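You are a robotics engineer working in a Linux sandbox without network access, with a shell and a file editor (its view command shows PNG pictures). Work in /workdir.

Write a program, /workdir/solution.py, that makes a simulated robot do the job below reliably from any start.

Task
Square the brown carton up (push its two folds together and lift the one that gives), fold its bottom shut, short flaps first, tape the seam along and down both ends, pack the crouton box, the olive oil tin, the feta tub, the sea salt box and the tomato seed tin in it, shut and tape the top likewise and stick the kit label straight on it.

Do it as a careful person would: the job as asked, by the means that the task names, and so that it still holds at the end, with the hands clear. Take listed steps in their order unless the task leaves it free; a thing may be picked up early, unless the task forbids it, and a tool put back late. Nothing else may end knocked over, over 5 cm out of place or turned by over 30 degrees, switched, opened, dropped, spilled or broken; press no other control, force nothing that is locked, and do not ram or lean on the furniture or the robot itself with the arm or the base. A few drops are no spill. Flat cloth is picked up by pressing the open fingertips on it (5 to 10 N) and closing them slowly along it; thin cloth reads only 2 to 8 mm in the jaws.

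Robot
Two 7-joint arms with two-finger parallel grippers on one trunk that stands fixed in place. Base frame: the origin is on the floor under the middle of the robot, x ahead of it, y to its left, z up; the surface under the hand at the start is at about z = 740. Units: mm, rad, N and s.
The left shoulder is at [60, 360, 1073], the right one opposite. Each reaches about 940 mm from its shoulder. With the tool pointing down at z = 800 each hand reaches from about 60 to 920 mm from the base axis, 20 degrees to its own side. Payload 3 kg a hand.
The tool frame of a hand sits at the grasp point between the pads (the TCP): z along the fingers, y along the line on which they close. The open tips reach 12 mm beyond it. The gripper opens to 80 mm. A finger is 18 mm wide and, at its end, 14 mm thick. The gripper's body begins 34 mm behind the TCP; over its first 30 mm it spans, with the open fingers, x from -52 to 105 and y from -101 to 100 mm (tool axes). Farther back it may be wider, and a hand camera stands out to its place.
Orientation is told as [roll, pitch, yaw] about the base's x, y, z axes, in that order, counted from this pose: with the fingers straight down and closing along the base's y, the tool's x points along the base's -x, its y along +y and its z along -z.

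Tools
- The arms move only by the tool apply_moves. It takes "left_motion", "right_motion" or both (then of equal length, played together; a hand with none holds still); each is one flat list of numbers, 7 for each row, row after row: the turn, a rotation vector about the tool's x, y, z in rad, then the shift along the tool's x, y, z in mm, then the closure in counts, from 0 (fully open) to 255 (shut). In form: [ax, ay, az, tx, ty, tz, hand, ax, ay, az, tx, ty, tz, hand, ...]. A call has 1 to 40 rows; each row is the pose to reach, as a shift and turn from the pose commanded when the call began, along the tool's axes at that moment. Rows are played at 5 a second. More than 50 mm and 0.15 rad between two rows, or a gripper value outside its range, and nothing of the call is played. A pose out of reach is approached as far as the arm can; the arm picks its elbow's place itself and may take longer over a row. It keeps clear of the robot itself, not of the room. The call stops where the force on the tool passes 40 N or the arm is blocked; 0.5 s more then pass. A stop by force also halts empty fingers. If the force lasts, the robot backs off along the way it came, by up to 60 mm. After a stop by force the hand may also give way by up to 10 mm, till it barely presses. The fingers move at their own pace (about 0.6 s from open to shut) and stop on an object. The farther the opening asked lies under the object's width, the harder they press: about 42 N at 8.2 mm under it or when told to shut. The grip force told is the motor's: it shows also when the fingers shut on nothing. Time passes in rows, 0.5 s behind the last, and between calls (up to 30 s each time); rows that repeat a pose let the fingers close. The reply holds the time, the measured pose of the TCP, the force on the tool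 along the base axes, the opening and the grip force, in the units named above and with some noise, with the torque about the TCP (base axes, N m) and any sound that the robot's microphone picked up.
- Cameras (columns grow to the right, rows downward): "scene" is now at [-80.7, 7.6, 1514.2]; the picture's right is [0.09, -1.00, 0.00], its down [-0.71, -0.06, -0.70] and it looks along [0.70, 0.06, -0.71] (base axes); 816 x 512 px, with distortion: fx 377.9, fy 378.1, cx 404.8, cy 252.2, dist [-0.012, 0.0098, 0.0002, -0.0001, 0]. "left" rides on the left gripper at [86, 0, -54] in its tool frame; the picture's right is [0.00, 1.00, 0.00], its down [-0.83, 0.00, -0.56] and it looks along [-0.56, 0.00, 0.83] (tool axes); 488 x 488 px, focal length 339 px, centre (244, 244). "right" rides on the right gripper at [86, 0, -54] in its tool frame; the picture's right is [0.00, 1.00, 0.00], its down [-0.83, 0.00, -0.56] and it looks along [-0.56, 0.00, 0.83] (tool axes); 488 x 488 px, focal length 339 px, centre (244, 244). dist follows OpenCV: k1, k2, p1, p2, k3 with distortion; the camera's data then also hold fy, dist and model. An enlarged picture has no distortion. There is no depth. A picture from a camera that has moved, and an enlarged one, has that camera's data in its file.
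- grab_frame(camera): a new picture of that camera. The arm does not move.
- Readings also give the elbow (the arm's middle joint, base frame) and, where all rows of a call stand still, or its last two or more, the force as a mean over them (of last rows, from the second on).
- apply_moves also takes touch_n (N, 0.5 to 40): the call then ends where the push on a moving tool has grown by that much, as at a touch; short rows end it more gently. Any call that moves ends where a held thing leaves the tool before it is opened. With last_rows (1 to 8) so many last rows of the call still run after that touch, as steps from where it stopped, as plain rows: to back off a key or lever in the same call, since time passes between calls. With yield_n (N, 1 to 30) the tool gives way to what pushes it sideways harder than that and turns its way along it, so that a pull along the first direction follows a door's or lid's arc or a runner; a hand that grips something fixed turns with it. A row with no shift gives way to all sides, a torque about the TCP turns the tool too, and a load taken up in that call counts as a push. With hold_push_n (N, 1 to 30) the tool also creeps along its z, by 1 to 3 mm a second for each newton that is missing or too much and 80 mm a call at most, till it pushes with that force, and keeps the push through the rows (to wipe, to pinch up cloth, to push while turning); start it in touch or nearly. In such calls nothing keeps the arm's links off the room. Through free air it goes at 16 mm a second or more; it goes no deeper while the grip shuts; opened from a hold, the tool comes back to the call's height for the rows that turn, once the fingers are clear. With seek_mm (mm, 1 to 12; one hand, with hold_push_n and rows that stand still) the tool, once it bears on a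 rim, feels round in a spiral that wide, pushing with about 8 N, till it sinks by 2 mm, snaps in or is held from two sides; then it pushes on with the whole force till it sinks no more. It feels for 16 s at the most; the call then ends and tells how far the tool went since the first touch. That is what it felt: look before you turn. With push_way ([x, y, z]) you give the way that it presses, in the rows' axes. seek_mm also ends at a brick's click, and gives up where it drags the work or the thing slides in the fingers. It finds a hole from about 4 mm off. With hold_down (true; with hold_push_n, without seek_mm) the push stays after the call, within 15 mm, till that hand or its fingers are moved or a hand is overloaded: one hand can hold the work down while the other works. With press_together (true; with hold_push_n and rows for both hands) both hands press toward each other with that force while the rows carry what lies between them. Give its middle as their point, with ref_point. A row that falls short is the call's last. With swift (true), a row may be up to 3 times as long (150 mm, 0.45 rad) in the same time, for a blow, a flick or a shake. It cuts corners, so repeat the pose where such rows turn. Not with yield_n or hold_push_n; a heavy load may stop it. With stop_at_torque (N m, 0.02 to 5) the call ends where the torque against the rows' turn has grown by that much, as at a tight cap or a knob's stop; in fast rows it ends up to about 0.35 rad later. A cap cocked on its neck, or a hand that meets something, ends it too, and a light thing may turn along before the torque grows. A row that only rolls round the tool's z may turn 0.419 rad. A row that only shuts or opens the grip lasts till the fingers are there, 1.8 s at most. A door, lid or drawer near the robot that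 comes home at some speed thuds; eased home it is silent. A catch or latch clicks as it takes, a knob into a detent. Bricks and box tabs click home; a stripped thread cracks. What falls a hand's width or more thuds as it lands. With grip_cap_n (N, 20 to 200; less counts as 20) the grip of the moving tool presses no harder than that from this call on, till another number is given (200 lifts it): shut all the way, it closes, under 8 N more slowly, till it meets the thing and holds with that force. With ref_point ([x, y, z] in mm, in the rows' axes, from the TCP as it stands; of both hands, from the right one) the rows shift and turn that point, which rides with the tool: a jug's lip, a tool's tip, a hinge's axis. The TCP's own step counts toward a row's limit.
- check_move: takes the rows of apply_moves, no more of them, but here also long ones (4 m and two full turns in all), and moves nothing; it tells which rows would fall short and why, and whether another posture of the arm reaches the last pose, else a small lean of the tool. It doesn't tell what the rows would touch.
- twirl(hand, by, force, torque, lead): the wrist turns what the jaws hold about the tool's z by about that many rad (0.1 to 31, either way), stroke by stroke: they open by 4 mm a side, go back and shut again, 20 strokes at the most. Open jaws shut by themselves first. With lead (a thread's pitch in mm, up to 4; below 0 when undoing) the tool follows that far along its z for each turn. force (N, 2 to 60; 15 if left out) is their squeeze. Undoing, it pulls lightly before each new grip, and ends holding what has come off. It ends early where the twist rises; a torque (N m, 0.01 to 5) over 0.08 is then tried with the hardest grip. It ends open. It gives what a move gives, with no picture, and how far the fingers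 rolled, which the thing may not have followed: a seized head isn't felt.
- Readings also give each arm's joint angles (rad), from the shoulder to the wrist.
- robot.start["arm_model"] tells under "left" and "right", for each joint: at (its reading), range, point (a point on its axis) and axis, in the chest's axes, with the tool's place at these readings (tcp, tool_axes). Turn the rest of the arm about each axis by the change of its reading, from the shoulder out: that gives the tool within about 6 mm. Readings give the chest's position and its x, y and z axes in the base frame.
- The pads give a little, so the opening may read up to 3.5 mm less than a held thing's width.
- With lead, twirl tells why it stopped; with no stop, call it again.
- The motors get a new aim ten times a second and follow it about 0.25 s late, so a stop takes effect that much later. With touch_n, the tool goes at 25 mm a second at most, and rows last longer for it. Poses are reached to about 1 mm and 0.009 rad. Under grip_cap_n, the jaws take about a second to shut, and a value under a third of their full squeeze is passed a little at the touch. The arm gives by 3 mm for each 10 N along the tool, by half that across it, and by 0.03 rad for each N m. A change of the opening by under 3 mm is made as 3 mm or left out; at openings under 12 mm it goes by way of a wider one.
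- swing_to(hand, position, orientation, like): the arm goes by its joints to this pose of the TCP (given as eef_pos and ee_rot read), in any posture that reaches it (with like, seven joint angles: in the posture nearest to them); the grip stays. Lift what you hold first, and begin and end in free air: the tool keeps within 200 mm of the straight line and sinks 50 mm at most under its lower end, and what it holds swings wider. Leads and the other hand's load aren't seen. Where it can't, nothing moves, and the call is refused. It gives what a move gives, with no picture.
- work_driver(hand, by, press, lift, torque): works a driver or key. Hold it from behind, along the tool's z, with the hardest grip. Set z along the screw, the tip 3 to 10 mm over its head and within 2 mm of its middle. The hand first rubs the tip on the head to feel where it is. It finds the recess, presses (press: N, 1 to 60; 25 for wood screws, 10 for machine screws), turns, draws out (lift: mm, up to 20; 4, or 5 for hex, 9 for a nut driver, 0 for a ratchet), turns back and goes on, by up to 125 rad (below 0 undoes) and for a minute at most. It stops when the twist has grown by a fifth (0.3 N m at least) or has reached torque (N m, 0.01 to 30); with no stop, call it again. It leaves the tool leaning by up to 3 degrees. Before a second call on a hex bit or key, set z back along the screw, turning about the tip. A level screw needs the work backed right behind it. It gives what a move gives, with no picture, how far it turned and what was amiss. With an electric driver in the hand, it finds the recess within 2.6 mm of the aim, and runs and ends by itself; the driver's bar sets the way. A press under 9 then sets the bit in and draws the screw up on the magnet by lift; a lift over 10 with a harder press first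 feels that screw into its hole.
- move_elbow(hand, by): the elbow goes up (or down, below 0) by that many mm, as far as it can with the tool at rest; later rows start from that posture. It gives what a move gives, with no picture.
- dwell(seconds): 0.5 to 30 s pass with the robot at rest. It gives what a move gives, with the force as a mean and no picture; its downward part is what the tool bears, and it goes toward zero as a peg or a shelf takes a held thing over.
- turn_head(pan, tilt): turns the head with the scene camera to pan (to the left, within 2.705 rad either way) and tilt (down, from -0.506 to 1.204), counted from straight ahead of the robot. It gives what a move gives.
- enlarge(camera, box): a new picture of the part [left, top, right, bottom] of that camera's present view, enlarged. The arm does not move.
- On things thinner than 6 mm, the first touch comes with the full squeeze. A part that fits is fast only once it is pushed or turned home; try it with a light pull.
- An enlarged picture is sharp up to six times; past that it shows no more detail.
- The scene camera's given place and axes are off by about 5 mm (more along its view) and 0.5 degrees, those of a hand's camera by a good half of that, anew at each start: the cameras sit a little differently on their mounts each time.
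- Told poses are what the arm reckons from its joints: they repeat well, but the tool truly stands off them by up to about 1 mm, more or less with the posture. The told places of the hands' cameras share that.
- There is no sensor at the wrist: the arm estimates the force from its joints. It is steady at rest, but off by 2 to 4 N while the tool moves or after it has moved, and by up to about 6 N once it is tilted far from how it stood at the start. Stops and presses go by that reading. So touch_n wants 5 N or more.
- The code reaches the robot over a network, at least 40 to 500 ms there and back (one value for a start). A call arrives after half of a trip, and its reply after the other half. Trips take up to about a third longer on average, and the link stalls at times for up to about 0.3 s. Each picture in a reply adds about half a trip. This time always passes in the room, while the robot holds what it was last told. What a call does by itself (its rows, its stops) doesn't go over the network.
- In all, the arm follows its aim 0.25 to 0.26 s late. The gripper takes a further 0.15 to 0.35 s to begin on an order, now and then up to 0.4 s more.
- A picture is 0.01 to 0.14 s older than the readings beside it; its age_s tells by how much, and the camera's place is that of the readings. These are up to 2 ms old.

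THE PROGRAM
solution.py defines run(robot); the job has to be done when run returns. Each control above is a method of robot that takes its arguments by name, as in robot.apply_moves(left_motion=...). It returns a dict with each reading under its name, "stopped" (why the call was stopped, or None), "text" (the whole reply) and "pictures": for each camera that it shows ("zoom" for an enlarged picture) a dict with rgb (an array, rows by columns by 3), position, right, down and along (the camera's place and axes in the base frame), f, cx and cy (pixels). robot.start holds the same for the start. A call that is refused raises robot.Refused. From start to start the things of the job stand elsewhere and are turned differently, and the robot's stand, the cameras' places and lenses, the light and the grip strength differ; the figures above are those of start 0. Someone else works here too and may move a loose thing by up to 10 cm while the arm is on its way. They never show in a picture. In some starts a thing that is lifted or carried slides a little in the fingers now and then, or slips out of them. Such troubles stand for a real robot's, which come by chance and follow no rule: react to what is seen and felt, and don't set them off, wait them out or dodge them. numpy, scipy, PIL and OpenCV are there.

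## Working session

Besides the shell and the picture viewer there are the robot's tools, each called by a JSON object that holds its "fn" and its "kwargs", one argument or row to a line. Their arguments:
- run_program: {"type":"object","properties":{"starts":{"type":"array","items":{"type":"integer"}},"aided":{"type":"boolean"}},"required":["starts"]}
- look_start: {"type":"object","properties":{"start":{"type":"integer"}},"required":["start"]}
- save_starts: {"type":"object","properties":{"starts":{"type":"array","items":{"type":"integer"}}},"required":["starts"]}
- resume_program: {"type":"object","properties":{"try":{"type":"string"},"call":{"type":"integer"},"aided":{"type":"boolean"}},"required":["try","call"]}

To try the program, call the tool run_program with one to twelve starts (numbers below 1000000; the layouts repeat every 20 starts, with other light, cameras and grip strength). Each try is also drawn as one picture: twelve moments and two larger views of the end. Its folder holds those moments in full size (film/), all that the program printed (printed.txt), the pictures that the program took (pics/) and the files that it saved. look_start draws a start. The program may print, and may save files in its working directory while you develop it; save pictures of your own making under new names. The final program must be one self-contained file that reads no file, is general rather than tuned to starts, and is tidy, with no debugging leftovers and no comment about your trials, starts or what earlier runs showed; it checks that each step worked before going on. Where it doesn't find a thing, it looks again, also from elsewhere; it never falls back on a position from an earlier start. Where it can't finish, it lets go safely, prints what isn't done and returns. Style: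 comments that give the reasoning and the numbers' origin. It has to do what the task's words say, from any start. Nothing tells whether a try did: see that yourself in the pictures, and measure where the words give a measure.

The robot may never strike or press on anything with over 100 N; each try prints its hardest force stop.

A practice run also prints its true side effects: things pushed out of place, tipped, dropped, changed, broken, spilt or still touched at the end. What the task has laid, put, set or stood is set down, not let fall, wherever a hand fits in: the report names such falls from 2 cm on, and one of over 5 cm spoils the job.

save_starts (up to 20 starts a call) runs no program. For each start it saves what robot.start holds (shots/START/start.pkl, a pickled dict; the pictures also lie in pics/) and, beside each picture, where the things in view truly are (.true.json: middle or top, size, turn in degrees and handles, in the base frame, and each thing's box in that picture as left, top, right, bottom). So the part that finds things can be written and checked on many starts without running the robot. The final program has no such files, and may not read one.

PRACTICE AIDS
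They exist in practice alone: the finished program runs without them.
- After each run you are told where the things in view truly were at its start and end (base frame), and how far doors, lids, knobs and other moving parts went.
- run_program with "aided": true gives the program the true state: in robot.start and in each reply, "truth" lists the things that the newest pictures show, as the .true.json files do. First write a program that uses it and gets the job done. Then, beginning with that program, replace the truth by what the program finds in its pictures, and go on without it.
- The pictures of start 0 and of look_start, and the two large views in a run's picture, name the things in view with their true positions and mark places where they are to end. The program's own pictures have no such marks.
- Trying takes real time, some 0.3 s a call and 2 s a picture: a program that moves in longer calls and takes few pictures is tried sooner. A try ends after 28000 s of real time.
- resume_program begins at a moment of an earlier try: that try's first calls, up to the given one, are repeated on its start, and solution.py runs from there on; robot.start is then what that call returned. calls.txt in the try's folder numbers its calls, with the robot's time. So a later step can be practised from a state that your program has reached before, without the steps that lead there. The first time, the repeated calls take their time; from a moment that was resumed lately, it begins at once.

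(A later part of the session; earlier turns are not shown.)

```bash
cd /workdir; cat /tmp/bash_jobs.1000/32dcfd1990d0/rc 2>/dev/null; tail -50 /tmp/bash_jobs.1000/32dcfd1990d0/stdout; tail -5 /tmp/bash_jobs.1000/32dcfd1990d0/stderr; wc -l src/*.py; ps aux | grep python | head
```

```text
0
076_start1 1.1/0.72/0.47 0.4/0.73/0.56 1.1/0.63/0.70 1.6/0.72/0.58 0.7/0.61/0.82 29s
076_start10 0.9/0.70/0.51 1.0/0.73/0.41 0.9/0.57/0.62 0.9/0.72/0.65 0.9/0.70/0.81 31s
076_start11 0.9/0.62/0.43 1.1/0.70/0.47 1.4/0.54/0.65 1.3/0.66/0.60 1.7/0.74/0.83 41s
076_start12 1.6/0.62/0.49 1.0/0.68/0.49 0.2/0.56/0.68 1.7/0.64/0.59 1.1/0.72/0.79 30s
076_start2 1.5/0.75/0.41 2.5/0.71/0.54 0.3/0.71/0.68 2.1/0.77/0.68 0.5/0.75/0.84 23s
076_start3 1.0/0.70/0.47 1.8/0.74/0.56 1.5/0.64/0.51 1.2/0.75/0.67 2.2/0.71/0.81 21s
076_start5 0.7/0.67/0.49 0.4/0.67/0.61 1.7/0.55/0.70 1.3/0.68/0.67 1.0/0.71/0.80 32s
076_start8 3.1/0.62/0.39 3.0/0.67/0.51 3.9/0.53/0.67 3.9/0.67/0.64 2.6/0.70/0.83 32s
076_start9 1.4/0.75/0.52 0.7/0.77/0.55 2.1/0.68/0.68 0.6/0.74/0.70 0.8/0.69/0.85 22s
077_start0 1.8/0.74/0.60 2.2/0.73/0.63 2.5/0.65/0.60 1.4/0.73/0.72 1.1/0.71/0.66 23s
077_start10 0.9/0.69/0.51 1.0/0.73/0.41 0.8/0.56/0.62 0.9/0.72/0.65 0.8/0.71/0.82 29s
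077_start11 0.9/0.62/0.43 1.2/0.70/0.47 1.5/0.55/0.64 1.4/0.66/0.60 1.8/0.72/0.83 39s
077_start12 0.9/0.62/0.49 0.9/0.68/0.49 0.3/0.56/0.67 1.5/0.65/0.59 1.1/0.72/0.79 36s
077_start13 0.4/0.68/0.41 0.7/0.70/0.50 1.5/0.60/0.71 0.8/0.70/0.62 2.1/0.69/0.83 30s
077_start14 0.1/0.76/0.51 1.4/0.74/0.56 1.0/0.61/0.60 0.3/0.72/0.63 0.6/0.71/0.82 32s
077_start15 1.6/0.68/0.48 1.3/0.71/0.56 3.0/0.61/0.64 1.1/0.70/0.73 1.8/0.77/0.83 32s
077_start4 0.9/0.69/0.47 1.2/0.69/0.47 1.9/0.59/0.72 1.0/0.68/0.71 0.4/0.66/0.76 34s
077_start6 1.0/0.72/0.52 1.7/0.72/0.56 2.1/0.63/0.64 0.6/0.72/0.48 0.4/0.75/0.71 22s
077_start7 0.1/0.75/0.52 0.4/0.72/0.60 0.8/0.67/0.60 0.6/0.75/0.73 0.7/0.66/0.69 23s
16 1.4/0.75/0.56 0.2/0.74/0.49 2.3/0.62/0.74 0.9/0.74/0.64 0.5/0.71/0.67 17s
17 1.7/0.79/0.57 2.3/0.71/0.59 1.7/0.60/0.68 2.9/0.70/0.59 0.5/0.67/0.43 22s
18 1.2/0.76/0.59 1.6/0.74/0.61 1.2/0.69/0.63 2.4/0.73/0.68 1.0/0.74/0.75 17s
19 0.7/0.76/0.47 0.7/0.72/0.55 0.9/0.64/0.65 0.5/0.71/0.67 0.9/0.73/0.85 18s
    87 src/00_head.py
    45 src/05_box.py
   197 src/10_arm.py
   186 src/20_move.py
   168 src/30_view.py
    89 src/32_fit.py
   255 src/35_find.py
    43 src/38_eyes.py
   302 src/40_steps.py
   194 src/45_plan.py
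   209 src/50_job.py
   104 src/55_goods.py
   118 src/60_erect.py
    70 src/65_shut.py
   156 src/67_tape.py
   116 src/70_pack.py
    81 src/75_label.py
     6 src/90_run.py
  2426 total
agent     8727  0.0  0.0   4320  2664 ?        S    07:53   0:00 grep python
```

```bash
cd /workdir; cat src/00_head.py src/05_box.py src/10_arm.py src/20_move.py
```

```text
"""Erect, tape, pack and label the brown carton with two arms.

Units are mm, N and degrees unless a name says otherwise. A pose is (position, axes) in the base
frame; a step of a path is (position, axes, jaw opening).
"""
import functools
import itertools

import cv2
import numpy as np
from scipy import ndimage
from scipy.optimize import least_squares
from scipy.sparse import coo_matrix
from scipy.sparse.csgraph import connected_components
from scipy.spatial import cKDTree
from scipy.spatial.distance import cdist
from scipy.spatial.transform import Rotation

HANDS = ('left', 'right')
SIDE = {'left': 1, 'right': -1}
OTHER = {'left': 'right', 'right': 'left'}
TABLE = 740.0
X, Y, Z = np.eye(3)
DOWN = np.diag([-1.0, 1.0, -1.0])  # tool axes at roll = pitch = yaw = 0


class Unfinished(Exception):
    """A step did not work and cannot be put right."""


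def sin(a):
    return np.sin(np.radians(a))


def cos(a):
    return np.cos(np.radians(a))


def turn(axis, a):
    """Rotation by a about base axis 0, 1 or 2; a may be an array."""
    i, j = (axis + 1) % 3, (axis + 2) % 3
    m = np.zeros(np.shape(a) + (3, 3))
    m[..., axis, axis] = 1
    m[..., i, i] = m[..., j, j] = cos(a)
    m[..., j, i] = sin(a)
    m[..., i, j] = -sin(a)
    return m


def rx(a):
    return turn(0, a)


def ry(a):
    return turn(1, a)


def rz(a):
    return turn(2, a)


def norm(v):
    return np.linalg.norm(v, axis=-1)


def unit(v):
    v = np.asarray(v, float)
    return v / norm(v)[..., None]


def wrap(a, period=360):
    return (a + period / 2) % period - period / 2


def axes(z, x):
    """Tool axes with the fingers along z and the camera toward x."""
    z = unit(z)
    x = unit(np.asarray(x, float) - z * np.dot(x, z))
    return np.c_[x, np.cross(z, x), z]


def rotvec(m):
    return Rotation.from_matrix(m).as_rotvec()


def rotmat(v):
    return Rotation.from_rotvec(v).as_matrix()


class Box:
    """A block: its middle, its axes and its size along them."""

    CORNERS = np.array(list(itertools.product((-1, 1), repeat=3)))

    def __init__(self, centre, axes, size):
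        self.centre, self.axes, self.half = np.array(centre, float), axes, np.array(size, float) / 2

    def at(self, local):
        return self.centre + np.asarray(local, float) @ self.axes.T

    def corners(self):
        return self.at(self.CORNERS * self.half)

    def yaw(self):
        return np.degrees(np.arctan2(self.axes[1, 0], self.axes[0, 0]))

    def distance(self, points):
        """How far points lie outside; below 0 inside."""
        e = np.abs((points - self.centre) @ self.axes) - self.half
        return norm(np.maximum(e, 0)) + np.minimum(e.max(-1), 0)

    def hides(self, points, eye):
        """Whether the block lies between the eye and the points; its own outline stays seen."""
        a, d = (eye - self.centre) @ self.axes, (points - eye) @ self.axes + 1e-9
        half = np.maximum(self.half - 0.7, 0.05)
        t0, t1 = (-half - a) / d, (half - a) / d
        enter, leave = np.minimum(t0, t1).max(-1), np.maximum(t0, t1).min(-1)
        return (enter < leave) & (enter < 1) & (leave > 0)

    def edges(self, foot=True):
        """The edges as pairs of ends; without those that stand on the table unless foot."""
        ends = [(a, b) for a, b in itertools.combinations(self.CORNERS, 2)
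                if np.abs(a - b).sum() == 2 and (foot or a[2] + b[2] > -2)]
        return self.at(np.array(ends) * self.half)


def top_of(box):
    return box.corners()[:, 2].max()


def standing(xy, yaw, size, foot=TABLE):
    return Box([xy[0], xy[1], foot + size[2] / 2], rz(yaw), size)


# ---------------------------------------------------------------------------------------------
# The arms' geometry. It is that of the right arm with all joints at 0, as the arm model of the
# robot tells it; the left arm is its mirror image. Joint angles are in rad.

LIMITS = np.array([[-2.86, 2.86], [-1.73, 1.73], [-2.86, 2.86], [0.1, 3.04], [-2.86, 2.86], [-0.58, 3.12],
                   [-3.65, 2.08]])
SHOULDER = np.array([60, -360, 1073.0])
UPPER_ARM, FOREARM, WRIST = np.array([[82.5, 0, 316], [-82.5, 0, 384], [-88, 0, 207.1]])
MIRROR = {'left': np.diag([1.0, -1, 1]), 'right': np.eye(3)}

# The hand in its tool axes, as the robot's description and the pictures show it.
HAND_BOXES = [Box((0, 0, -71), np.eye(3), (44, 202, 74)),      # body
              Box((-41, 0, -61), np.eye(3), (22, 34, 38)),     # the black box on its back
              Box((89, 0, -63), np.eye(3), (32, 32, 34)),      # camera
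              Box((48, 0, -66), np.eye(3), (52, 16, 20))]      # the camera's stalk
HAND_BALLS = np.array([[0, 0, -5, 22], [0, 40, -15, 27], [0, -40, -15, 27], [0, 72, -70, 46], [0, -72, -70, 46],
                       [-5, 0, -68, 52], [89, 0, -63, 28]], float)


def skin(box, pitch=14):
    """Points on the faces of a block."""
    p = np.stack(np.meshgrid(*[np.linspace(-1, 1, int(2 * h / pitch) + 2) for h in box.half]), -1).reshape(-1, 3)
    return box.at(p[np.abs(p).max(1) == 1] * box.half)


HAND_SKIN = np.concatenate([skin(b) for b in HAND_BOXES])


def finger(opening, side):
    """A finger is 18 wide; it is 14 thick at its tip and flares to 26."""
    return np.array([(x, side * (opening / 2 + y * thick), z) for z, thick in ((12, 14), (-6, 20), (-25, 26), (-34, 26))
                     for x in (-9, 9) for y in (0, 1)])


def hand_points(step):
    p, r, opening = step
    return p + np.concatenate([HAND_SKIN, finger(opening, 1), finger(opening, -1)]) @ r.T


def link_axes(q):
    a = np.degrees(q)
    upper = rz(a[..., 0]) @ ry(a[..., 1]) @ rz(a[..., 2])
    fore = upper @ ry(a[..., 3])
    rolled = fore @ rz(a[..., 4])
    wrist = rolled @ ry(a[..., 5])
    return upper, fore, rolled, wrist, wrist @ rz(a[..., 6])


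def tool_pose(q, hand):
    upper, fore, _, wrist, tool = link_axes(q)
    m = MIRROR[hand]
    return (SHOULDER + upper @ UPPER_ARM + fore @ FOREARM + wrist @ WRIST) @ m, m @ tool @ m


def postures(step, hand):
    """Joint angles that reach a pose: four in closed form for each angle of the last joint."""
    m, q7 = MIRROR[hand], np.arange(LIMITS[6, 0] + 0.03, LIMITS[6, 1], 0.04)
    wrist = m @ step[1] @ m @ rz(-np.degrees(q7))
    w = m @ step[0] - SHOULDER - wrist @ WRIST
    a, b = norm(UPPER_ARM), norm(FOREARM)
    found = []
    with np.errstate(invalid='ignore'):
        q4 = (np.arccos(((w * w).sum(-1) - a * a - b * b) / (2 * a * b))
              + np.arctan2(UPPER_ARM[0], UPPER_ARM[2]) - np.arctan2(FOREARM[0], FOREARM[2]))
        u, v = FOREARM + UPPER_ARM @ ry(np.degrees(q4)), np.einsum('nji,nj->ni', wrist, w)
        for bend in (1, -1):
            reach = bend * np.sqrt(u[:, 0] ** 2 - v[:, 1] ** 2)
            q5 = np.arctan2(0, u[:, 0]) - np.arctan2(v[:, 1], reach)
            q6 = np.arctan2(reach, u[:, 2]) - np.arctan2(v[:, 0], v[:, 2])
            upper = wrist @ ry(-np.degrees(q6)) @ rz(-np.degrees(q5)) @ ry(-np.degrees(q4))
            for s in (1, -1):
                found.append(np.stack([np.arctan2(s * upper[:, 1, 2], s * upper[:, 0, 2]),
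                                       s * np.arccos(np.clip(upper[:, 2, 2], -1, 1)),
                                       np.arctan2(s * upper[:, 2, 1], -s * upper[:, 2, 0]), q4, q5, q6, q7], -1))
    middle = LIMITS.mean(1)
    q = middle + wrap(np.concatenate(found) - middle, 2 * np.pi)
    return q[joint_margin(q) > 0]


def joint_margin(q):
    return np.nan_to_num(np.minimum(q - LIMITS[:, 0], LIMITS[:, 1] - q).min(-1), nan=-1)


ARM_RADII = np.array([62, 62, 62, 58, 58, 60, 60, 52, 42, 42, 54, 54, 50, 48, 48, 48, 48], float)


def arm_balls(q, hand):
    """Middles of the balls (ARM_RADII) that cover upper arm, elbow, forearm and wrist."""
    upper, fore, rolled, wrist, _ = link_axes(q)
    elbow = SHOULDER + upper @ UPPER_ARM
    joint = elbow + fore @ FOREARM
    parts = [(SHOULDER + 0 * elbow, upper, [(0, 0, 120), (0, 0, 190), (0, 0, 250)]),
             (elbow, upper, [(0, -55, 0), (0, 55, 0)]),
             (joint, rolled, [(0, 0, -290), (0, 0, -230), (0, 35, -170), (0, 80, -120), (0, 80, -70), (0, 40, 0),
                              (0, 76, 0), (0, 0, 0)]),
             (joint, wrist, [(-88, 0, t) for t in (-30, 3, 35, 70)])]
    return np.concatenate([o[..., None, :] + np.array(p, float) @ np.swapaxes(r, -1, -2) for o, r, p in parts],
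                          -2) @ MIRROR[hand]


def all_balls(q, hand, load):
    """Middles and radii of the balls that cover the arm, the hand and its load (tool axes)."""
    p, r = tool_pose(q, hand)
    carried = np.r_[HAND_BALLS, load]
    return (np.concatenate([arm_balls(q, hand), p[..., None, :] + carried[:, :3] @ np.swapaxes(r, -1, -2)], -2),
            np.r_[ARM_RADII, carried[:, 3]])


def ball_gap(centres, radii, boxes, other=None):
    """The least room between the balls of an arm and the table, the robot and the blocks."""
    x, y, z = np.moveaxis(centres, -1, 0)
    # Toward the sides the table holds things up to 110 mm high that are not looked at.
    gap = z - TABLE - np.clip((np.abs(y) + radii - 560) * 1.5, 0, 110)
    gap = np.minimum(gap, np.hypot(x + 110, y) - 90)  # trunk and head
    post = np.hypot(x - SHOULDER[0], np.abs(y) + SHOULDER[1]) - 72 + np.maximum(0, z - 1130)  # under the shoulders
    gap[..., 10:] = np.minimum(gap, post)[..., 10:]
    for box in boxes:
        gap = np.minimum(gap, box.distance(centres))
    if other is not None:
        gap = np.minimum(gap, (norm(centres[..., None, :] - other[0]) - other[1]).min(-1))
    gap = (gap - radii).min(-1)
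    n = len(ARM_RADII)
    if len(radii) > n:  # the hand against its own upper arm
        own = norm(centres[..., n:, None, :] - centres[..., None, :7, :]) - radii[n:, None] - radii[:7]
        gap = np.minimum(gap, own.min((-1, -2)))
    return gap


def follow(path, hand, boxes):
    """The postures at the first step, and for each the worst margin along the path from it.

    Like the robot, it takes each step with the least turn of the joints. The margin is the distance
    from the joints' limits in rad, or the arm's room in units of 100 mm.
    """
    m, first = MIRROR[hand], postures(path[0], hand)
    q, worst = first, np.ones(len(first))
    for p, r, _ in path if len(first) else ():
        for _ in range(2):
            upper, fore, rolled, wrist, tool = link_axes(q)
            elbow = SHOULDER + upper @ UPPER_ARM
            joint = elbow + fore @ FOREARM
            tip = joint + wrist @ WRIST
            about = np.stack([Z + 0 * tip, rz(np.degrees(q[:, 0]))[..., 1], upper[..., 2], upper[..., 1], fore[..., 2],
                              rolled[..., 1], wrist[..., 2]], 1)
            lever = tip[:, None] - np.stack([SHOULDER + 0 * tip] * 3 + [elbow, joint, joint, tip], 1)
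            effect = np.concatenate([np.cross(about, lever) / 300, about], -1)  # 300 mm count as 1 rad
            miss = np.c_[(m @ p - tip) / 300, rotvec(m @ r @ m @ np.swapaxes(tool, 1, 2))]
            q = q + (effect @ np.linalg.solve(np.swapaxes(effect, 1, 2) @ effect + 1e-4 * np.eye(6), miss[..., None]))[..., 0]
        worst = np.minimum.reduce([worst, joint_margin(q), ball_gap(arm_balls(q, hand), ARM_RADII, boxes) / 100,
                                   1 - 20 * norm(miss)])
    return first, worst


def route(start, goal, gap, need):
    """Corners of a way through joint space that keeps this much room, or None."""
    rng = np.random.default_rng(need)
    ends = gap(np.array([start, goal]))

    def free(a, b):
        q = np.linspace(a, b, int(np.abs(b - a).max() / 0.04) + 2)
        # Near its ends the way cannot have more room than they have.
        least = np.minimum(ends[0] - 3 + 40 * np.abs(q - start).max(1), ends[1] - 3 + 40 * np.abs(q - goal).max(1))
        return (gap(q) >= np.minimum(need, least)).all()

    def nearby(count, *spreads):
        q = start + (goal - start) * rng.random((count, 1)) + rng.normal(0, rng.choice(spreads, (count, 1)), (count, 7))
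        return np.clip(q, LIMITS[:, 0] + 0.1, LIMITS[:, 1] - 0.1)

    if free(start, goal):
        return [start, goal]
    # One corner mostly does. The shortest ways, for the tool and for the joints, are tried first.
    corners = nearby(2000, 0.1, 0.2, 0.4)
    corners = corners[gap(corners) > need]
    length = sum(norm(tool_pose(corners, 'right')[0] - tool_pose(q, 'right')[0]) + 100 * norm(corners - q)
                 for q in (start, goal))
    for q in corners[length.argsort()[:400:2]]:
        if free(start, q) and free(q, goal):
            return [start, q, goal]
    trees = [[start]], [[goal]]  # else two trees grow till they meet; a branch is its whole way from the root
    for i, q in enumerate(nearby(4000, 0.3, 0.9)):
        mine, theirs = trees[i % 2], trees[1 - i % 2]
        branch = mine[norm(np.array([b[-1] for b in mine]) - q).argmin()]
        q = branch[-1] + (q - branch[-1]) * min(1, 0.8 / norm(q - branch[-1]))
        if not free(branch[-1], q):
            continue
        mine.append(branch + [q])
        rest = theirs[norm(np.array([b[-1] for b in theirs]) - q).argmin()]
        if free(q, rest[-1]):
            way = (mine[-1] + rest[::-1])[::1 - 2 * (i % 2)]
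            corners, at = [start], 0
            while at < len(way) - 1:
                at = next(j for j in range(len(way) - 1, at, -1) if j == at + 1 or free(way[at], way[j]))
                corners.append(way[at])
            return corners
    return None


# ---------------------------------------------------------------------------------------------
# Moving

FAST, SLOW, CREEP = 45, 11, 3  # mm a row. A knock rises by about 5 N for each mm a row.
NO_LOAD = np.zeros((0, 4))
EASY = np.array([0.3, 0.2, 0.1, 2.0, 0, 1.2, 0])  # elbow up, forearm not twisted


class Stopped(Exception):
    """A move did not get to its end."""


def shifted(step, by, opening=None):
    return step[0] + by, step[1], step[2] if opening is None else opening


def back(step, by, opening=None):
    """The step drawn back along the fingers."""
    return shifted(step, -by * step[1][:, 2], opening)


def between(a, b, part):
    return a[0] + (b[0] - a[0]) * part, a[1] @ rotmat(rotvec(a[1].T @ b[1]) * part), b[2]


def distance(a, b):
    """Shift (mm) and turn (rad) between two poses."""
    return norm(b[0] - a[0]), norm(rotvec(a[1].T @ b[1]))


def filled(paths, pace, turning=None):
    """Paths of equal length with steps put in, so that none is longer than the pace."""
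    turning = turning or min(0.14, max(0.05, pace / 130))
    out = [[p[0]] for p in paths]
    for i in range(1, len(paths[0])):
        n = max(int(np.ceil(max(s / pace, t / turning, 1e-3))) for s, t in (distance(p[i - 1], p[i]) for p in paths))
        for o, p in zip(out, paths):
            o += [between(p[i - 1], p[i], k / n) for k in range(1, n + 1)]
    return out


class Arms:
    """Keeps each hand's aim, as rows are counted from it, and the last readings."""

    def __init__(self, robot):
        self.robot, self.reading = robot, robot.start
        self.aim = {h: (*self.pose(h), 80) for h in HANDS}
        self.load = {h: NO_LOAD for h in HANDS}
        self.width = {}  # the opening with which a hand took what it holds
        self.heard = ''

    def pose(self, hand):
        turned = Rotation.from_euler('xyz', self.reading[hand + '_ee_rot']).as_matrix()
        return np.array(self.reading[hand + '_eef_pos'], float), turned @ DOWN

    def joints(self, hand):
        return np.array(self.reading[hand + '_joint angles'], float)

    def force(self, hand):
        return np.array(self.reading[hand + '_ft_force'], float)

    def opening(self, hand):
        return self.reading[hand + '_opening']

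    def balls(self, hand):
        return all_balls(self.joints(hand), hand, self.load[hand])

    def anchor(self, *hands):
        """Count from where a free hand really is; that takes out its sag and its lag."""
        for h in hands:
            self.aim[h] = (*self.pose(h), self.aim[h][2])

    def take(self, reply):
        self.reading = reply
        self.heard += ' '.join(t for t in reply['text'].split('\n') if t.startswith('heard'))

    def trouble(self):
        """Why the last call was stopped, or None. A thing can also slip out between two calls."""
        empty = [h for h, width in self.width.items() if self.opening(h) < width - 8]
        return f'({empty[0]} hand): the held thing left the tool' if empty else self.reading['stopped']

    def rows(self, hand, steps):
        p0, r0, _ = self.aim[hand]
        return [float(v) for p, r, opening in steps
                for v in (*rotvec(r0.T @ r), *(r0.T @ (p - p0)), round(255 * (1 - opening / 80)))]

    def move(self, pace=SLOW, rest=1, touch=None, cap=None, **paths):
        """Take one hand or both through their steps. With touch, tells whether a touch ended it."""
        hands = list(paths)
        steps = filled([[self.aim[h]] + list(paths[h]) for h in hands], pace)
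        steps = [s[1:] + s[-1:] * rest for s in steps]
        options = {k: v for k, v in (('touch_n', touch), ('grip_cap_n', cap)) if v}
        for i in range(0, len(steps[0]), 40):
            part = {h: s[i:i + 40] for h, s in zip(hands, steps)}
            self.take(self.robot.apply_moves(**{h + '_motion': self.rows(h, s) for h, s in part.items()}, **options))
            self.aim.update({h: s[-1] for h, s in part.items()})
            why = self.trouble()
            if not why and any(np.greater(distance(self.pose(h), self.aim[h]), (16, 0.12)).any() for h in hands):
                why = 'out of reach'
            if why:
                self.anchor(*hands)
                if touch and 'as much as was asked' in why:
                    return True
                raise Stopped(why)
        return False

    def jaws(self, cap=None, rest=3, **openings):
        self.move(rest=rest, cap=cap, **{h: [shifted(self.aim[h], 0, o)] for h, o in openings.items()})

    def press(self, force, reach, rest=None, **ways):
        """Feel forward, each hand along its way, till it pushes with the force; False if none is met.

        The arms give by about 0.3 mm for each newton. rest: the forces that were read in free air.
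        """
        rest, gone = rest or {h: self.force(h) for h in ways}, dict.fromkeys(ways, 0.0)
        for _ in range(25):
            lack = {h: force + (self.force(h) - rest[h]) @ way for h, way in ways.items()}
            if all(-0.5 * force < miss < 0.15 * force for miss in lack.values()):
                return True
            if max(gone.values()) > reach:
                break
            step = {h: np.clip(0.28 * miss, -3, 3) for h, miss in lack.items()}
            gone = {h: gone[h] + step[h] for h in ways}
            self.move(CREEP, **{h: [shifted(self.aim[h], step[h] * way)] for h, way in ways.items()})
        return False

    def nudge(self, pace=SLOW, **shifts):
        self.move(pace, **{h: [shifted(self.aim[h], by)] for h, by in shifts.items()})

    def ease(self, pace=SLOW, **paths):
        """Move in free air as far as it goes: the steps need not be reached."""
        for hand, path in paths.items():
            try:
                self.move(pace, **{hand: path})
            except Stopped as why:
                if 'left the tool' in str(why):
                    raise

    def lift(self, level, *hands):
        self.ease(FAST, **{h: [shifted(self.aim[h], Z * (level - self.aim[h][0][2]))] for h in hands
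                           if self.aim[h][0][2] < level})

    def swing(self, hand, goal):
        """Go to a posture. swing_to takes only ways on which the tool goes nearly straight, so go in legs."""
        at = self.joints(hand)
        todo = list(np.linspace(at, goal, int(np.abs(goal - at).max() / 0.9) + 2)[1:])
        while todo:
            p, r = tool_pose(todo[0], hand)
            try:
                self.take(self.robot.swing_to(hand=hand, position=p.tolist(), like=todo[0].tolist(),
                                              orientation=Rotation.from_matrix(r @ DOWN).as_euler('xyz').tolist()))
            except self.robot.Refused:
                if np.abs(todo[0] - at).max() < 0.2:
                    return False
                todo.insert(0, (at + todo[0]) / 2)
                continue
            self.anchor(hand)
            if self.trouble():
                raise Stopped(self.trouble())
            at = todo.pop(0)
        return True

    def travel(self, hand, path, boxes):
        """Go to the path's first step, round the blocks, in a posture that suits the whole path."""
        other = self.balls(OTHER[hand])
        q, margin = follow(filled([path], 60, 0.25)[0], hand, boxes)
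        if margin.max(initial=-1) < -0.2:  # at a limit the robot makes do with the other joints, for a while
            raise Stopped(f'no posture of the {hand} arm fits')

        def gap(q):
            return ball_gap(*all_balls(q, hand, self.load[hand]), boxes, other)

        worth = np.minimum(margin, gap(q) / 50 + 0.1)
        worth = np.minimum(worth, 0.3) + 2 * np.minimum(worth, 0.15) - 0.04 * norm(q - EASY)
        goal = q[(worth - 0.04 * norm(q - self.joints(hand))).argmax()]
        for need in (30, 55, 80, 15):  # where the robot refuses a way, it wants more room from itself
            way = route(self.joints(hand), goal, gap, need)
            if way and all(self.swing(hand, corner) for corner in way[1:]):
                break
        else:
            if norm(self.joints(hand) - goal) > 0.5:
                raise Stopped(f'no free way for the {hand} arm')
        self.move(**{hand: [path[0]]})
        self.anchor(hand)
```

```bash
cd /workdir; cat src/38_eyes.py src/40_steps.py
```

```text
class Eyes:
    """Takes pictures, with the mounts' errors and the colour casts taken off and the robot masked."""

    BALL = unit(np.array([p for p in itertools.product((-1, 0, 1), repeat=3) if any(p)])) * 1.15

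    def __init__(self, arms):
        self.arms, self.mounts, self.tints, self.wide = arms, {}, {}, None

    def robot_parts(self):
        for hand in HANDS:
            p, r = self.arms.pose(hand)
            for centre, radius in zip(arm_balls(self.arms.joints(hand), hand), ARM_RADII):
                yield centre + radius * self.BALL
            yield MIRROR[hand] @ SHOULDER + (85, 110, 130) * self.BALL
            for points in ([b.at(Box.CORNERS * (b.half + 2)) for b in HAND_BOXES]
                           + [finger(self.arms.opening(hand), s) * (1.3, 1, 1) for s in (1, -1)]):
                yield p + points @ r.T

    def view(self, picture, camera):
        v = View(picture, camera).mount(self.mounts.get(camera, np.zeros(6))).tint(self.tints.get(camera, 0))
        for points in self.robot_parts():
            ahead = points[(points - v.eye) @ v.axes[:, 2] > 40]
            if len(ahead) > 2:
                cv2.fillConvexPoly(v.screen, cv2.convexHull(v.project(ahead).astype(np.int32)), 1)
        v.screen = cv2.dilate(v.screen, np.ones((9, 9)))
        return v

    def hand(self, hand):
        return self.view(self.arms.robot.grab_frame(camera=hand)['pictures'][hand], hand)

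    def aim_head(self):
        """Turn the head to the table once; the scene camera's error is known for this place alone."""
        self.arms.take(self.arms.robot.turn_head(pan=0, tilt=0.85))
        self.wide = View(self.arms.robot.grab_frame(camera='scene')['pictures']['scene'], 'scene')

    def scene(self, area, top=TABLE + 80):
        """An enlarged picture of an area of the table (x from, to, y from, to) up to a height."""
        uv = self.wide.project(np.array(list(itertools.product(area[:2], area[2:], (TABLE, top)))))
        low = np.clip(uv.min(0), 0, self.wide.size - 60)
        box = np.r_[low, np.clip(uv.max(0), low + 60, self.wide.size)].round().astype(int)
        return self.view(self.arms.robot.enlarge(camera='scene', box=box.tolist())['pictures']['zoom'], 'scene')


# ---------------------------------------------------------------------------------------------
# Where the hands go on the carton
#
# It is 240 by 170 inside, of 3.5 mm card; its walls are 101 high and its flaps 87 long. The hinges
# lie on the inner faces, those of the long flaps 4 mm above those of the short ones.

CARD, LONG, SHORT, FLAP = 3.5, 240, 170, 87
END, FLANK = LONG / 2 + CARD, SHORT / 2 + CARD  # the outer faces, from the middle
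TAPE, TAIL = 48, 56  # the tape's width, and how far it is to go down the ends
CREASED, SHUT = (48, 48, 86, 86), (90, 90, 90, 90)  # the flaps as they spring back, and under the tape


def tip_on(point, normal, r, opening):
    """The step that puts the fingertips' rear edge at a point of a face with this outward normal.

    That edge is the one away from the camera. Where the front edge would cut into the face, the
    tips rest on that one.
    """
    return np.array(point, float) - r @ (-9, 0, 12) + normal * max(0, -18 * (r[:, 0] @ normal)), r, opening


def placed(step, origin, frame):
    return origin + frame @ step[0], frame @ step[1], step[2]


def pair(steps):
    """Steps of (left, right) as the two paths of a move."""
    return dict(zip(HANDS, zip(*steps)))


def leaning(side, lean):
    """Fingers down, camera toward +y or -y, and the wrist leaning that way."""
    return axes((0, -side * sin(lean), -cos(lean)), (0, side * cos(lean), -sin(lean)))


# The fingers take the folds this far toward the bottom flaps. When the tube has been stood on end,
# the hands, then upright, end that much higher over the things on the table.
FOLD_OFFSET, FOLD_OPENING = 22, 20


def folds(flat, angle, gap=0, up=0):
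    """Both hands at the folds of the carton as it opens; angle is that inside the folds.

    The crease between the lower walls stays on the table. The right fold is the one that gives: the
    right fingers lean over it, so as to push on its upper layer, and lift it as they push. From 55
    degrees on the long wall rises too, which keeps the line between the folds level.
    """
    tilt = max(0, min(angle - 55, np.interp(angle, (55, 90, 120), (16, 35, 45))))
    crease = np.array([-FOLD_OFFSET, -35, TABLE + 5 + up])
    left = crease + Z + LONG * np.array([0, cos(tilt), sin(tilt)])
    right = crease + SHORT * np.array([0, -cos(angle - tilt), sin(angle - tilt)])
    # The arms give under the 10 N that it takes to start the folds; after that it takes 2 N.
    squeeze = (np.interp(angle, (2, 8, 14, 25, 60, 90), (2, 4, 3, 0, -2, -3)) - gap) * unit(left - right)
    steps = []
    for side, point, lean, height in ((1, left, np.interp(angle - tilt, (55, 80, 90), (4, 35, 55)), 2.8),
                                      (-1, right, np.interp(angle, (0, 50, 90, 135), (-12, -20, 0, 50)), 9)):
        r = leaning(side, lean)
        step = (point - side * squeeze - r @ (-9, 0, 12 - height), r, FOLD_OPENING)
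        steps.append(placed(step, np.r_[flat[:2], 0], rz(flat[2])))
    return steps


def tube_grip(centre, frame, gap, lean=78):
    """Both hands on the short walls of the tube, opened to its stop at 135 degrees.

    There it is rigid, and the folds lie straight across from each other. The fingers hold on a
    wall only within some 15 degrees of its normal.
    """
    return [placed(tip_on((-FOLD_OFFSET, s * (FLANK + gap), 8 * s), s * Y, leaning(s, lean), FOLD_OPENING), centre, frame)
            for s in (1, -1)]


def tube_turn(xy, yaw):
    """The tube is stood on end in the air, bottom flaps up. Its corners sweep a radius of 220 mm."""
    return [tube_grip(np.r_[xy, TABLE + 290], rz(yaw * u) @ ry(90 * u), -4) for u in np.linspace(0, 1, 7)]


def tube_release(xy, yaw):
    """The hands leave the tube that stands on end. It follows them for 45 mm."""
    return [tube_grip(np.r_[xy, TABLE + 137 + up], rz(yaw) @ ry(90), gap)
            for gap, up in ((-4, 0), (30, 0), (70, 25), (75, 190))]


class Carton:
    """The squared carton: x across the seam and away from the robot, y along it to the left.

    Heights count from the hinges of the upper short flaps. Bottom up, it stands on its top flaps.
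    """

    def __init__(self, xy, yaw, bottom_up, skew=0, flaps=(0, 0, 0, 0), taped=False):
        self.xy, self.yaw, self.bottom_up, self.skew, self.taped = np.array(xy, float), yaw, bottom_up, skew, taped
        self.flaps = np.array(flaps, float)  # near, far, right, left; 0 is upright and 90 is shut
        self.origin = np.r_[self.xy, TABLE + (182.5 if bottom_up else 98.5)]
        self.frame = rz(yaw)

    def with_flaps(self, flaps, taped=False):
        return Carton(self.xy, self.yaw, self.bottom_up, self.skew, flaps, taped)

    def step(self, step):
        return placed(step, self.origin, self.frame)

    def at(self, local):
        return self.origin + np.asarray(local, float) @ self.frame.T

    def box(self, local):
        """A block that is told in its axes, but by its height over the floor."""
        return Box(self.frame @ local.centre + np.r_[self.xy, 0], self.frame @ local.axes, 2 * local.half)

    def block(self):
        """All the room that it takes up."""
        rise = FLAP * cos(min(self.flaps.min(), 90)) + 8
        return standing(self.xy, self.yaw, (2 * FLANK + 4, 2 * END + 4 + SHORT * abs(sin(self.skew)),
                                            self.origin[2] + rise - TABLE))

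    def outline(self):
        """Its edges and its panels."""
        edges, panels, askew = [], [], rz(self.skew)
        sides = [(s * SHORT / 2 * askew @ X, s * X, LONG, 4) for s in (-1, 1)]
        sides += [(s * LONG / 2 * Y, s * askew @ Y, SHORT, 0) for s in (-1, 1)]
        for (middle, out, width, level), bent in zip(sides, self.flaps):
            hinge = self.at(middle + level * Z)
            for length, angle, inset in ((TABLE - hinge[2], 0, -1), (FLAP, bent, 5)):
                frame = self.frame @ axes(Z * cos(angle) - out * sin(angle), out * cos(angle) + Z * sin(angle))
                panels.append(Box(hinge + frame @ (CARD / 2, 0, length / 2), frame, (CARD, width - inset, abs(length))))
                rim = np.array([(1, 1, -1), (1, 1, 1), (1, -1, 1), (1, -1, -1), (1, 1, -1)]) * panels[-1].half
                edges.append(line(*panels[-1].at(rim[:5 if length < 0 else 4])))
            edges.append(line(*panels[-1].at(rim[1:3] * (-1, 1, 1))))
        if self.taped:  # the walls and the long flaps' ends still show, and so do the tape's edges
            edges = edges[::3] + [e[::2] for e in edges[1:6:3]] + [line(*self.lane(s * TAPE / 2)) for s in (1, -1)]
        return np.concatenate(edges), panels

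    def lane(self, x):
        """The corners of a line that runs with the tape, x off its middle."""
        return self.at([(x, -END, 7.5 - TAIL), (x, -END, 7.5), (x, END, 7.5), (x, END, 7.5 - TAIL)])

    def view_from(self, side):
        """A hand over one end, its camera looking down into the carton."""
        return self.step((np.array([0, side * 190, 165.0]), leaning(side, 0), 80))

    def short_flap_grip(self, side, opening, up=0):
        """Jaws from above over a short flap, 30 mm down it."""
        return self.step((np.array([0, side * (END - CARD / 2), 69 + up]), rz(self.skew) @ DOWN, opening))

    def straddle(self, side, angle, radius, opening, roll=0, gap=0, out=0, up=0):
        """A hand at one end, its jaws astride the near long flap's side edge.

        The inner finger is on the short flap, which stands at the angle, at the radius from its
        hinge. roll turns the hand with the long flap.
        """
        r = axes((0, -side * cos(25), -sin(25)), Z)
        along, normal = np.array([0, -side * sin(angle), cos(angle)]), np.array([0, side * cos(angle), sin(angle)])
        point = (-FLANK + CARD / 2, side * (LONG / 2 + out), up) + along * radius + normal * (CARD + gap)
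        hinge = np.array([-SHORT / 2, 0, 4])
        return self.step(placed(shifted(tip_on(point, normal, r, opening), -hinge), hinge, ry(roll)))

    def folding(self, side):
        """The way of a hand while it holds the short flaps down and bends the near long flap over them."""
        down = lambda *roll, **more: self.straddle(side, 89.5, 22.5, 0, *roll, **more)
        way = [self.straddle(side, 0, 35, 24, gap=35, up=110), self.straddle(side, 0, 35, 24, gap=35), down(), down(38)]
        if side < 0:
            return way + [down(34, up=25, out=50)]
        return way + [down(34, up=42), down(54, up=42), down(54, up=42, out=50)]

    def push(self, side, angle, gap=0):
        """Shut fingers on a long flap: the right hand's on the near one (side -1), the left's on the far one.

        The hands stand back to back, as close as they can, so that their pushes hardly turn the carton.
        The right one leans toward the robot, out of the far flap's way. The fingertips, 28 mm across,
        roll from their inner edge to their outer one and never slide.
        """
        along, normal = np.array([-side * sin(angle), 0, cos(angle)]), np.array([side * cos(angle), 0, sin(angle)])
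        r = ry(-28 * (side < 0)) @ leaning(side, 15)
        edge = -14 if r[:, 1] @ normal > -0.01 else 14
        point = (side * SHORT / 2, side * 28, 4) + along * (54 - edge)
        return self.step((point + normal * (CARD + gap) - r @ (-9, edge, 12), r, 0))

    def fingers_on(self, side, x, y, height, opening, lean=0):
        """Fingertips over the shut top, the camera and the lean toward the hand's own end."""
        return self.step(tip_on((x, y, 7.5 + height), Z, leaning(side, lean), opening))

    def gun(self, y, height, angle):
        """The gun's origin and axes with its roller across the seam; at angle 0 it points down."""
        ahead = np.array([0, sin(angle), -cos(angle)])
        return self.at((0, y, 7.5 + height)), self.frame @ axes(-X, ahead)

    def inside(self, y, z, opening, lean=0):
        """A hand in the open carton. It is 157 deep with its camera and fits only at x = 26."""
        return self.at((26, y, z - self.origin[2])), self.frame @ rx(lean) @ DOWN, opening

    def label(self, laid, up=0, opening=0, away=0):
        """The left hand as it rolls the label out over the near flap and half of the tape."""
        r = axes((0, -cos(62), -sin(62)), X)
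        return self.step((np.array([-42, laid - 57, 7.5 + up]) - r[:, 2] * (109.5 - laid + away), r, opening))


def find_carton(views, guess, others, spread):
    """The carton near the guess, and the share of its edges that were seen.

    spread: how far off the guess may be in place, in yaw, in skew and in the flaps' angles.
    """
    def carton(x):
        return Carton(x[:2], x[2], guess.bottom_up, x[3], x[4:], guess.taped)

    x = np.r_[guess.xy, guess.yaw, guess.skew, guess.flaps]
    spread = np.repeat(spread, (2, 1, 1, 4)) * np.repeat((1, not guess.taped), 4)
    # The flaps are fitted when the place is known, as the search is surer with fewer unknowns.
    for part in ((1, 1, 1, 1, 0, 0, 0, 0), (0, 0, 0, 0, 1, 1, 1, 1), (0.3,) * 8):
        x, quality = fit(lambda x: carton(x).outline(), x, spread * part + 1e-3, views, others, 12, (1, 0.3))
    return carton(x), quality


def search_carton(views, guess, others, spread):
    """Like find_carton, for a carton that may have been moved by 100 mm and turned."""
    def carton(x):
        return Carton(x[:2], x[2], guess.bottom_up, guess.skew, guess.flaps, guess.taped)

    shifts = [s for s in grid_of(range(-105, 106, 30), range(-105, 106, 30), (-14, 0, 14)) if norm(s[:2]) < 125]
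    fits = [fit(lambda x: carton(x).outline(), np.r_[guess.xy, guess.yaw] + s, (11, 11, 5), views, others, 30, (1,))
            for s in shifts]
    return max((find_carton(views, carton(x), others, spread) for x, _ in sorted(fits, key=lambda f: -f[1])[:4]),
               key=lambda f: f[1])


def taped_share(views, c):
    """The shares of the right tail, the seam and the left tail that show tape.

    Tape takes the blue out of the card's colour. Where it glares, another picture shows that.
    """
    def blue(view, points):
        r, _, b = np.moveaxis(view.light(view.project(points)), -1, 0)
        return b - r

    shares = []
    for leg, normal in enumerate(np.array([-Y, Z, Y]) @ c.frame.T):
        lines = np.array([np.linspace(*c.lane(x)[leg:leg + 2], 14)[1:-1] for x in (-38, -14, 14, 38)])
        step = np.zeros(lines.shape[1])
        for v in views:
            if unit(v.eye - lines[0, 0]) @ normal > 0.15:
                b = blue(v, lines)
                step = np.maximum(step, (b[::3].max(0) - b[1:3].max(0)) * v.shows(lines).all(0))
        if DEBUG: DEBUG.append(step.round(2))  # DEV
        shares.append(np.mean(step > 0.25))
    return np.array(shares)


def wall_grip(centre, yaw, roll, gap, tilt=None):
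    """Open jaws against both end walls; roll turns the carton over, about its seam.

    The wrists lean up by 12 degrees at both ends of the turn; the camera starts below.
    """
    tilt = 12 * (roll / 90 - 1) if tilt is None else tilt
    return [placed(tip_on((0, s * (END + gap), 9), s * Y, axes((0, -s * cos(tilt), sin(tilt)), -Z), 80),
                   centre, rz(yaw) @ ry(roll)) for s in (1, -1)]


def turn_over(start, goal, height, gap=-3.3):
    """The steps that turn the carton over; it is held at this height when bottom up."""
    top = TABLE + 235  # its open flaps then clear the feeder
    steps = [wall_grip(np.r_[start.xy, z], start.yaw, 0, gap) for z in (height, top)]
    steps += [wall_grip(np.r_[start.xy + (goal.xy - start.xy) * u, top], start.yaw + (goal.yaw - start.yaw) * u,
                        180 * u, gap) for u in np.linspace(0, 1, 13)[1:]]
    return steps + [wall_grip(np.r_[goal.xy, 2 * TABLE + 190 - height], goal.yaw, 180, gap)]


# The jaws take the handle at its front end, near the gun's centre of weight. They lean 25 degrees
# toward the roller, which keeps the wrist within its range all the way round the carton.
GUN_GRIP = (np.array([-176, 32.7, 5.0]), ry(-25) @ DOWN @ rz(180), 0)


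def gun_at(pose, grip):
    """The gun's origin and axes, from the pose of the hand and its grip."""
    frame = pose[1] @ grip[1].T
    return pose[0] - frame @ grip[0], frame


def find_gun_grip(views, pose, guess):
    """How the hand holds the gun, or None. The handle can slide and tip in the jaws."""
    def grip(x):
        return guess[0] + (x[0], 0, x[1]), ry(x[2]) @ guess[1], 0

    def model(x):
        origin, frame = gun_at(pose, grip(x))
        return origin + edges @ frame.T, gun_boxes(origin, frame)[:4]

    edges = np.concatenate([GUN_EDGES, ring((*ROLL, -24.5), 54.3, 20), ring((0, 0, -24.5), 12.4, 8)])
    fits = [fit(model, (0, 0, 0), spread, views, (), 3) for spread in ((1.5, 1.5, 1), (5, 4, 4), (9, 6, 7))]
    x, quality = max(fits, key=lambda f: f[1])
    note('gun grip', _f(x, 1), 'q%.2f' % quality)  # DEV
    return grip(x) if quality > 0.42 else None


# The roller's way (y, height, the gun's angle): up the right end, along the seam, down the left end.
TAPE_WAY = [(-175, -50, 5), (-136, -50, 5), (-136, 12, 5), (0, 12, 5), (112, 12, 5), (112, 12, -58), (136, 12, -58),
            (136, -62, -58), (136, -62, -35), (175, -30, -35)]


def label_grip(label, opening):
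    """The label's first 28.5 mm stand out over the feeder's bar and tip up into the slanting jaws."""
    r = axes((cos(50), 0, -sin(50)), Y)
    return placed((np.array([-28.5, 0, 0]) - 25 * r[:, 2], r, opening), np.r_[label[:2], LABEL_LEVEL], rz(label[2]))
```

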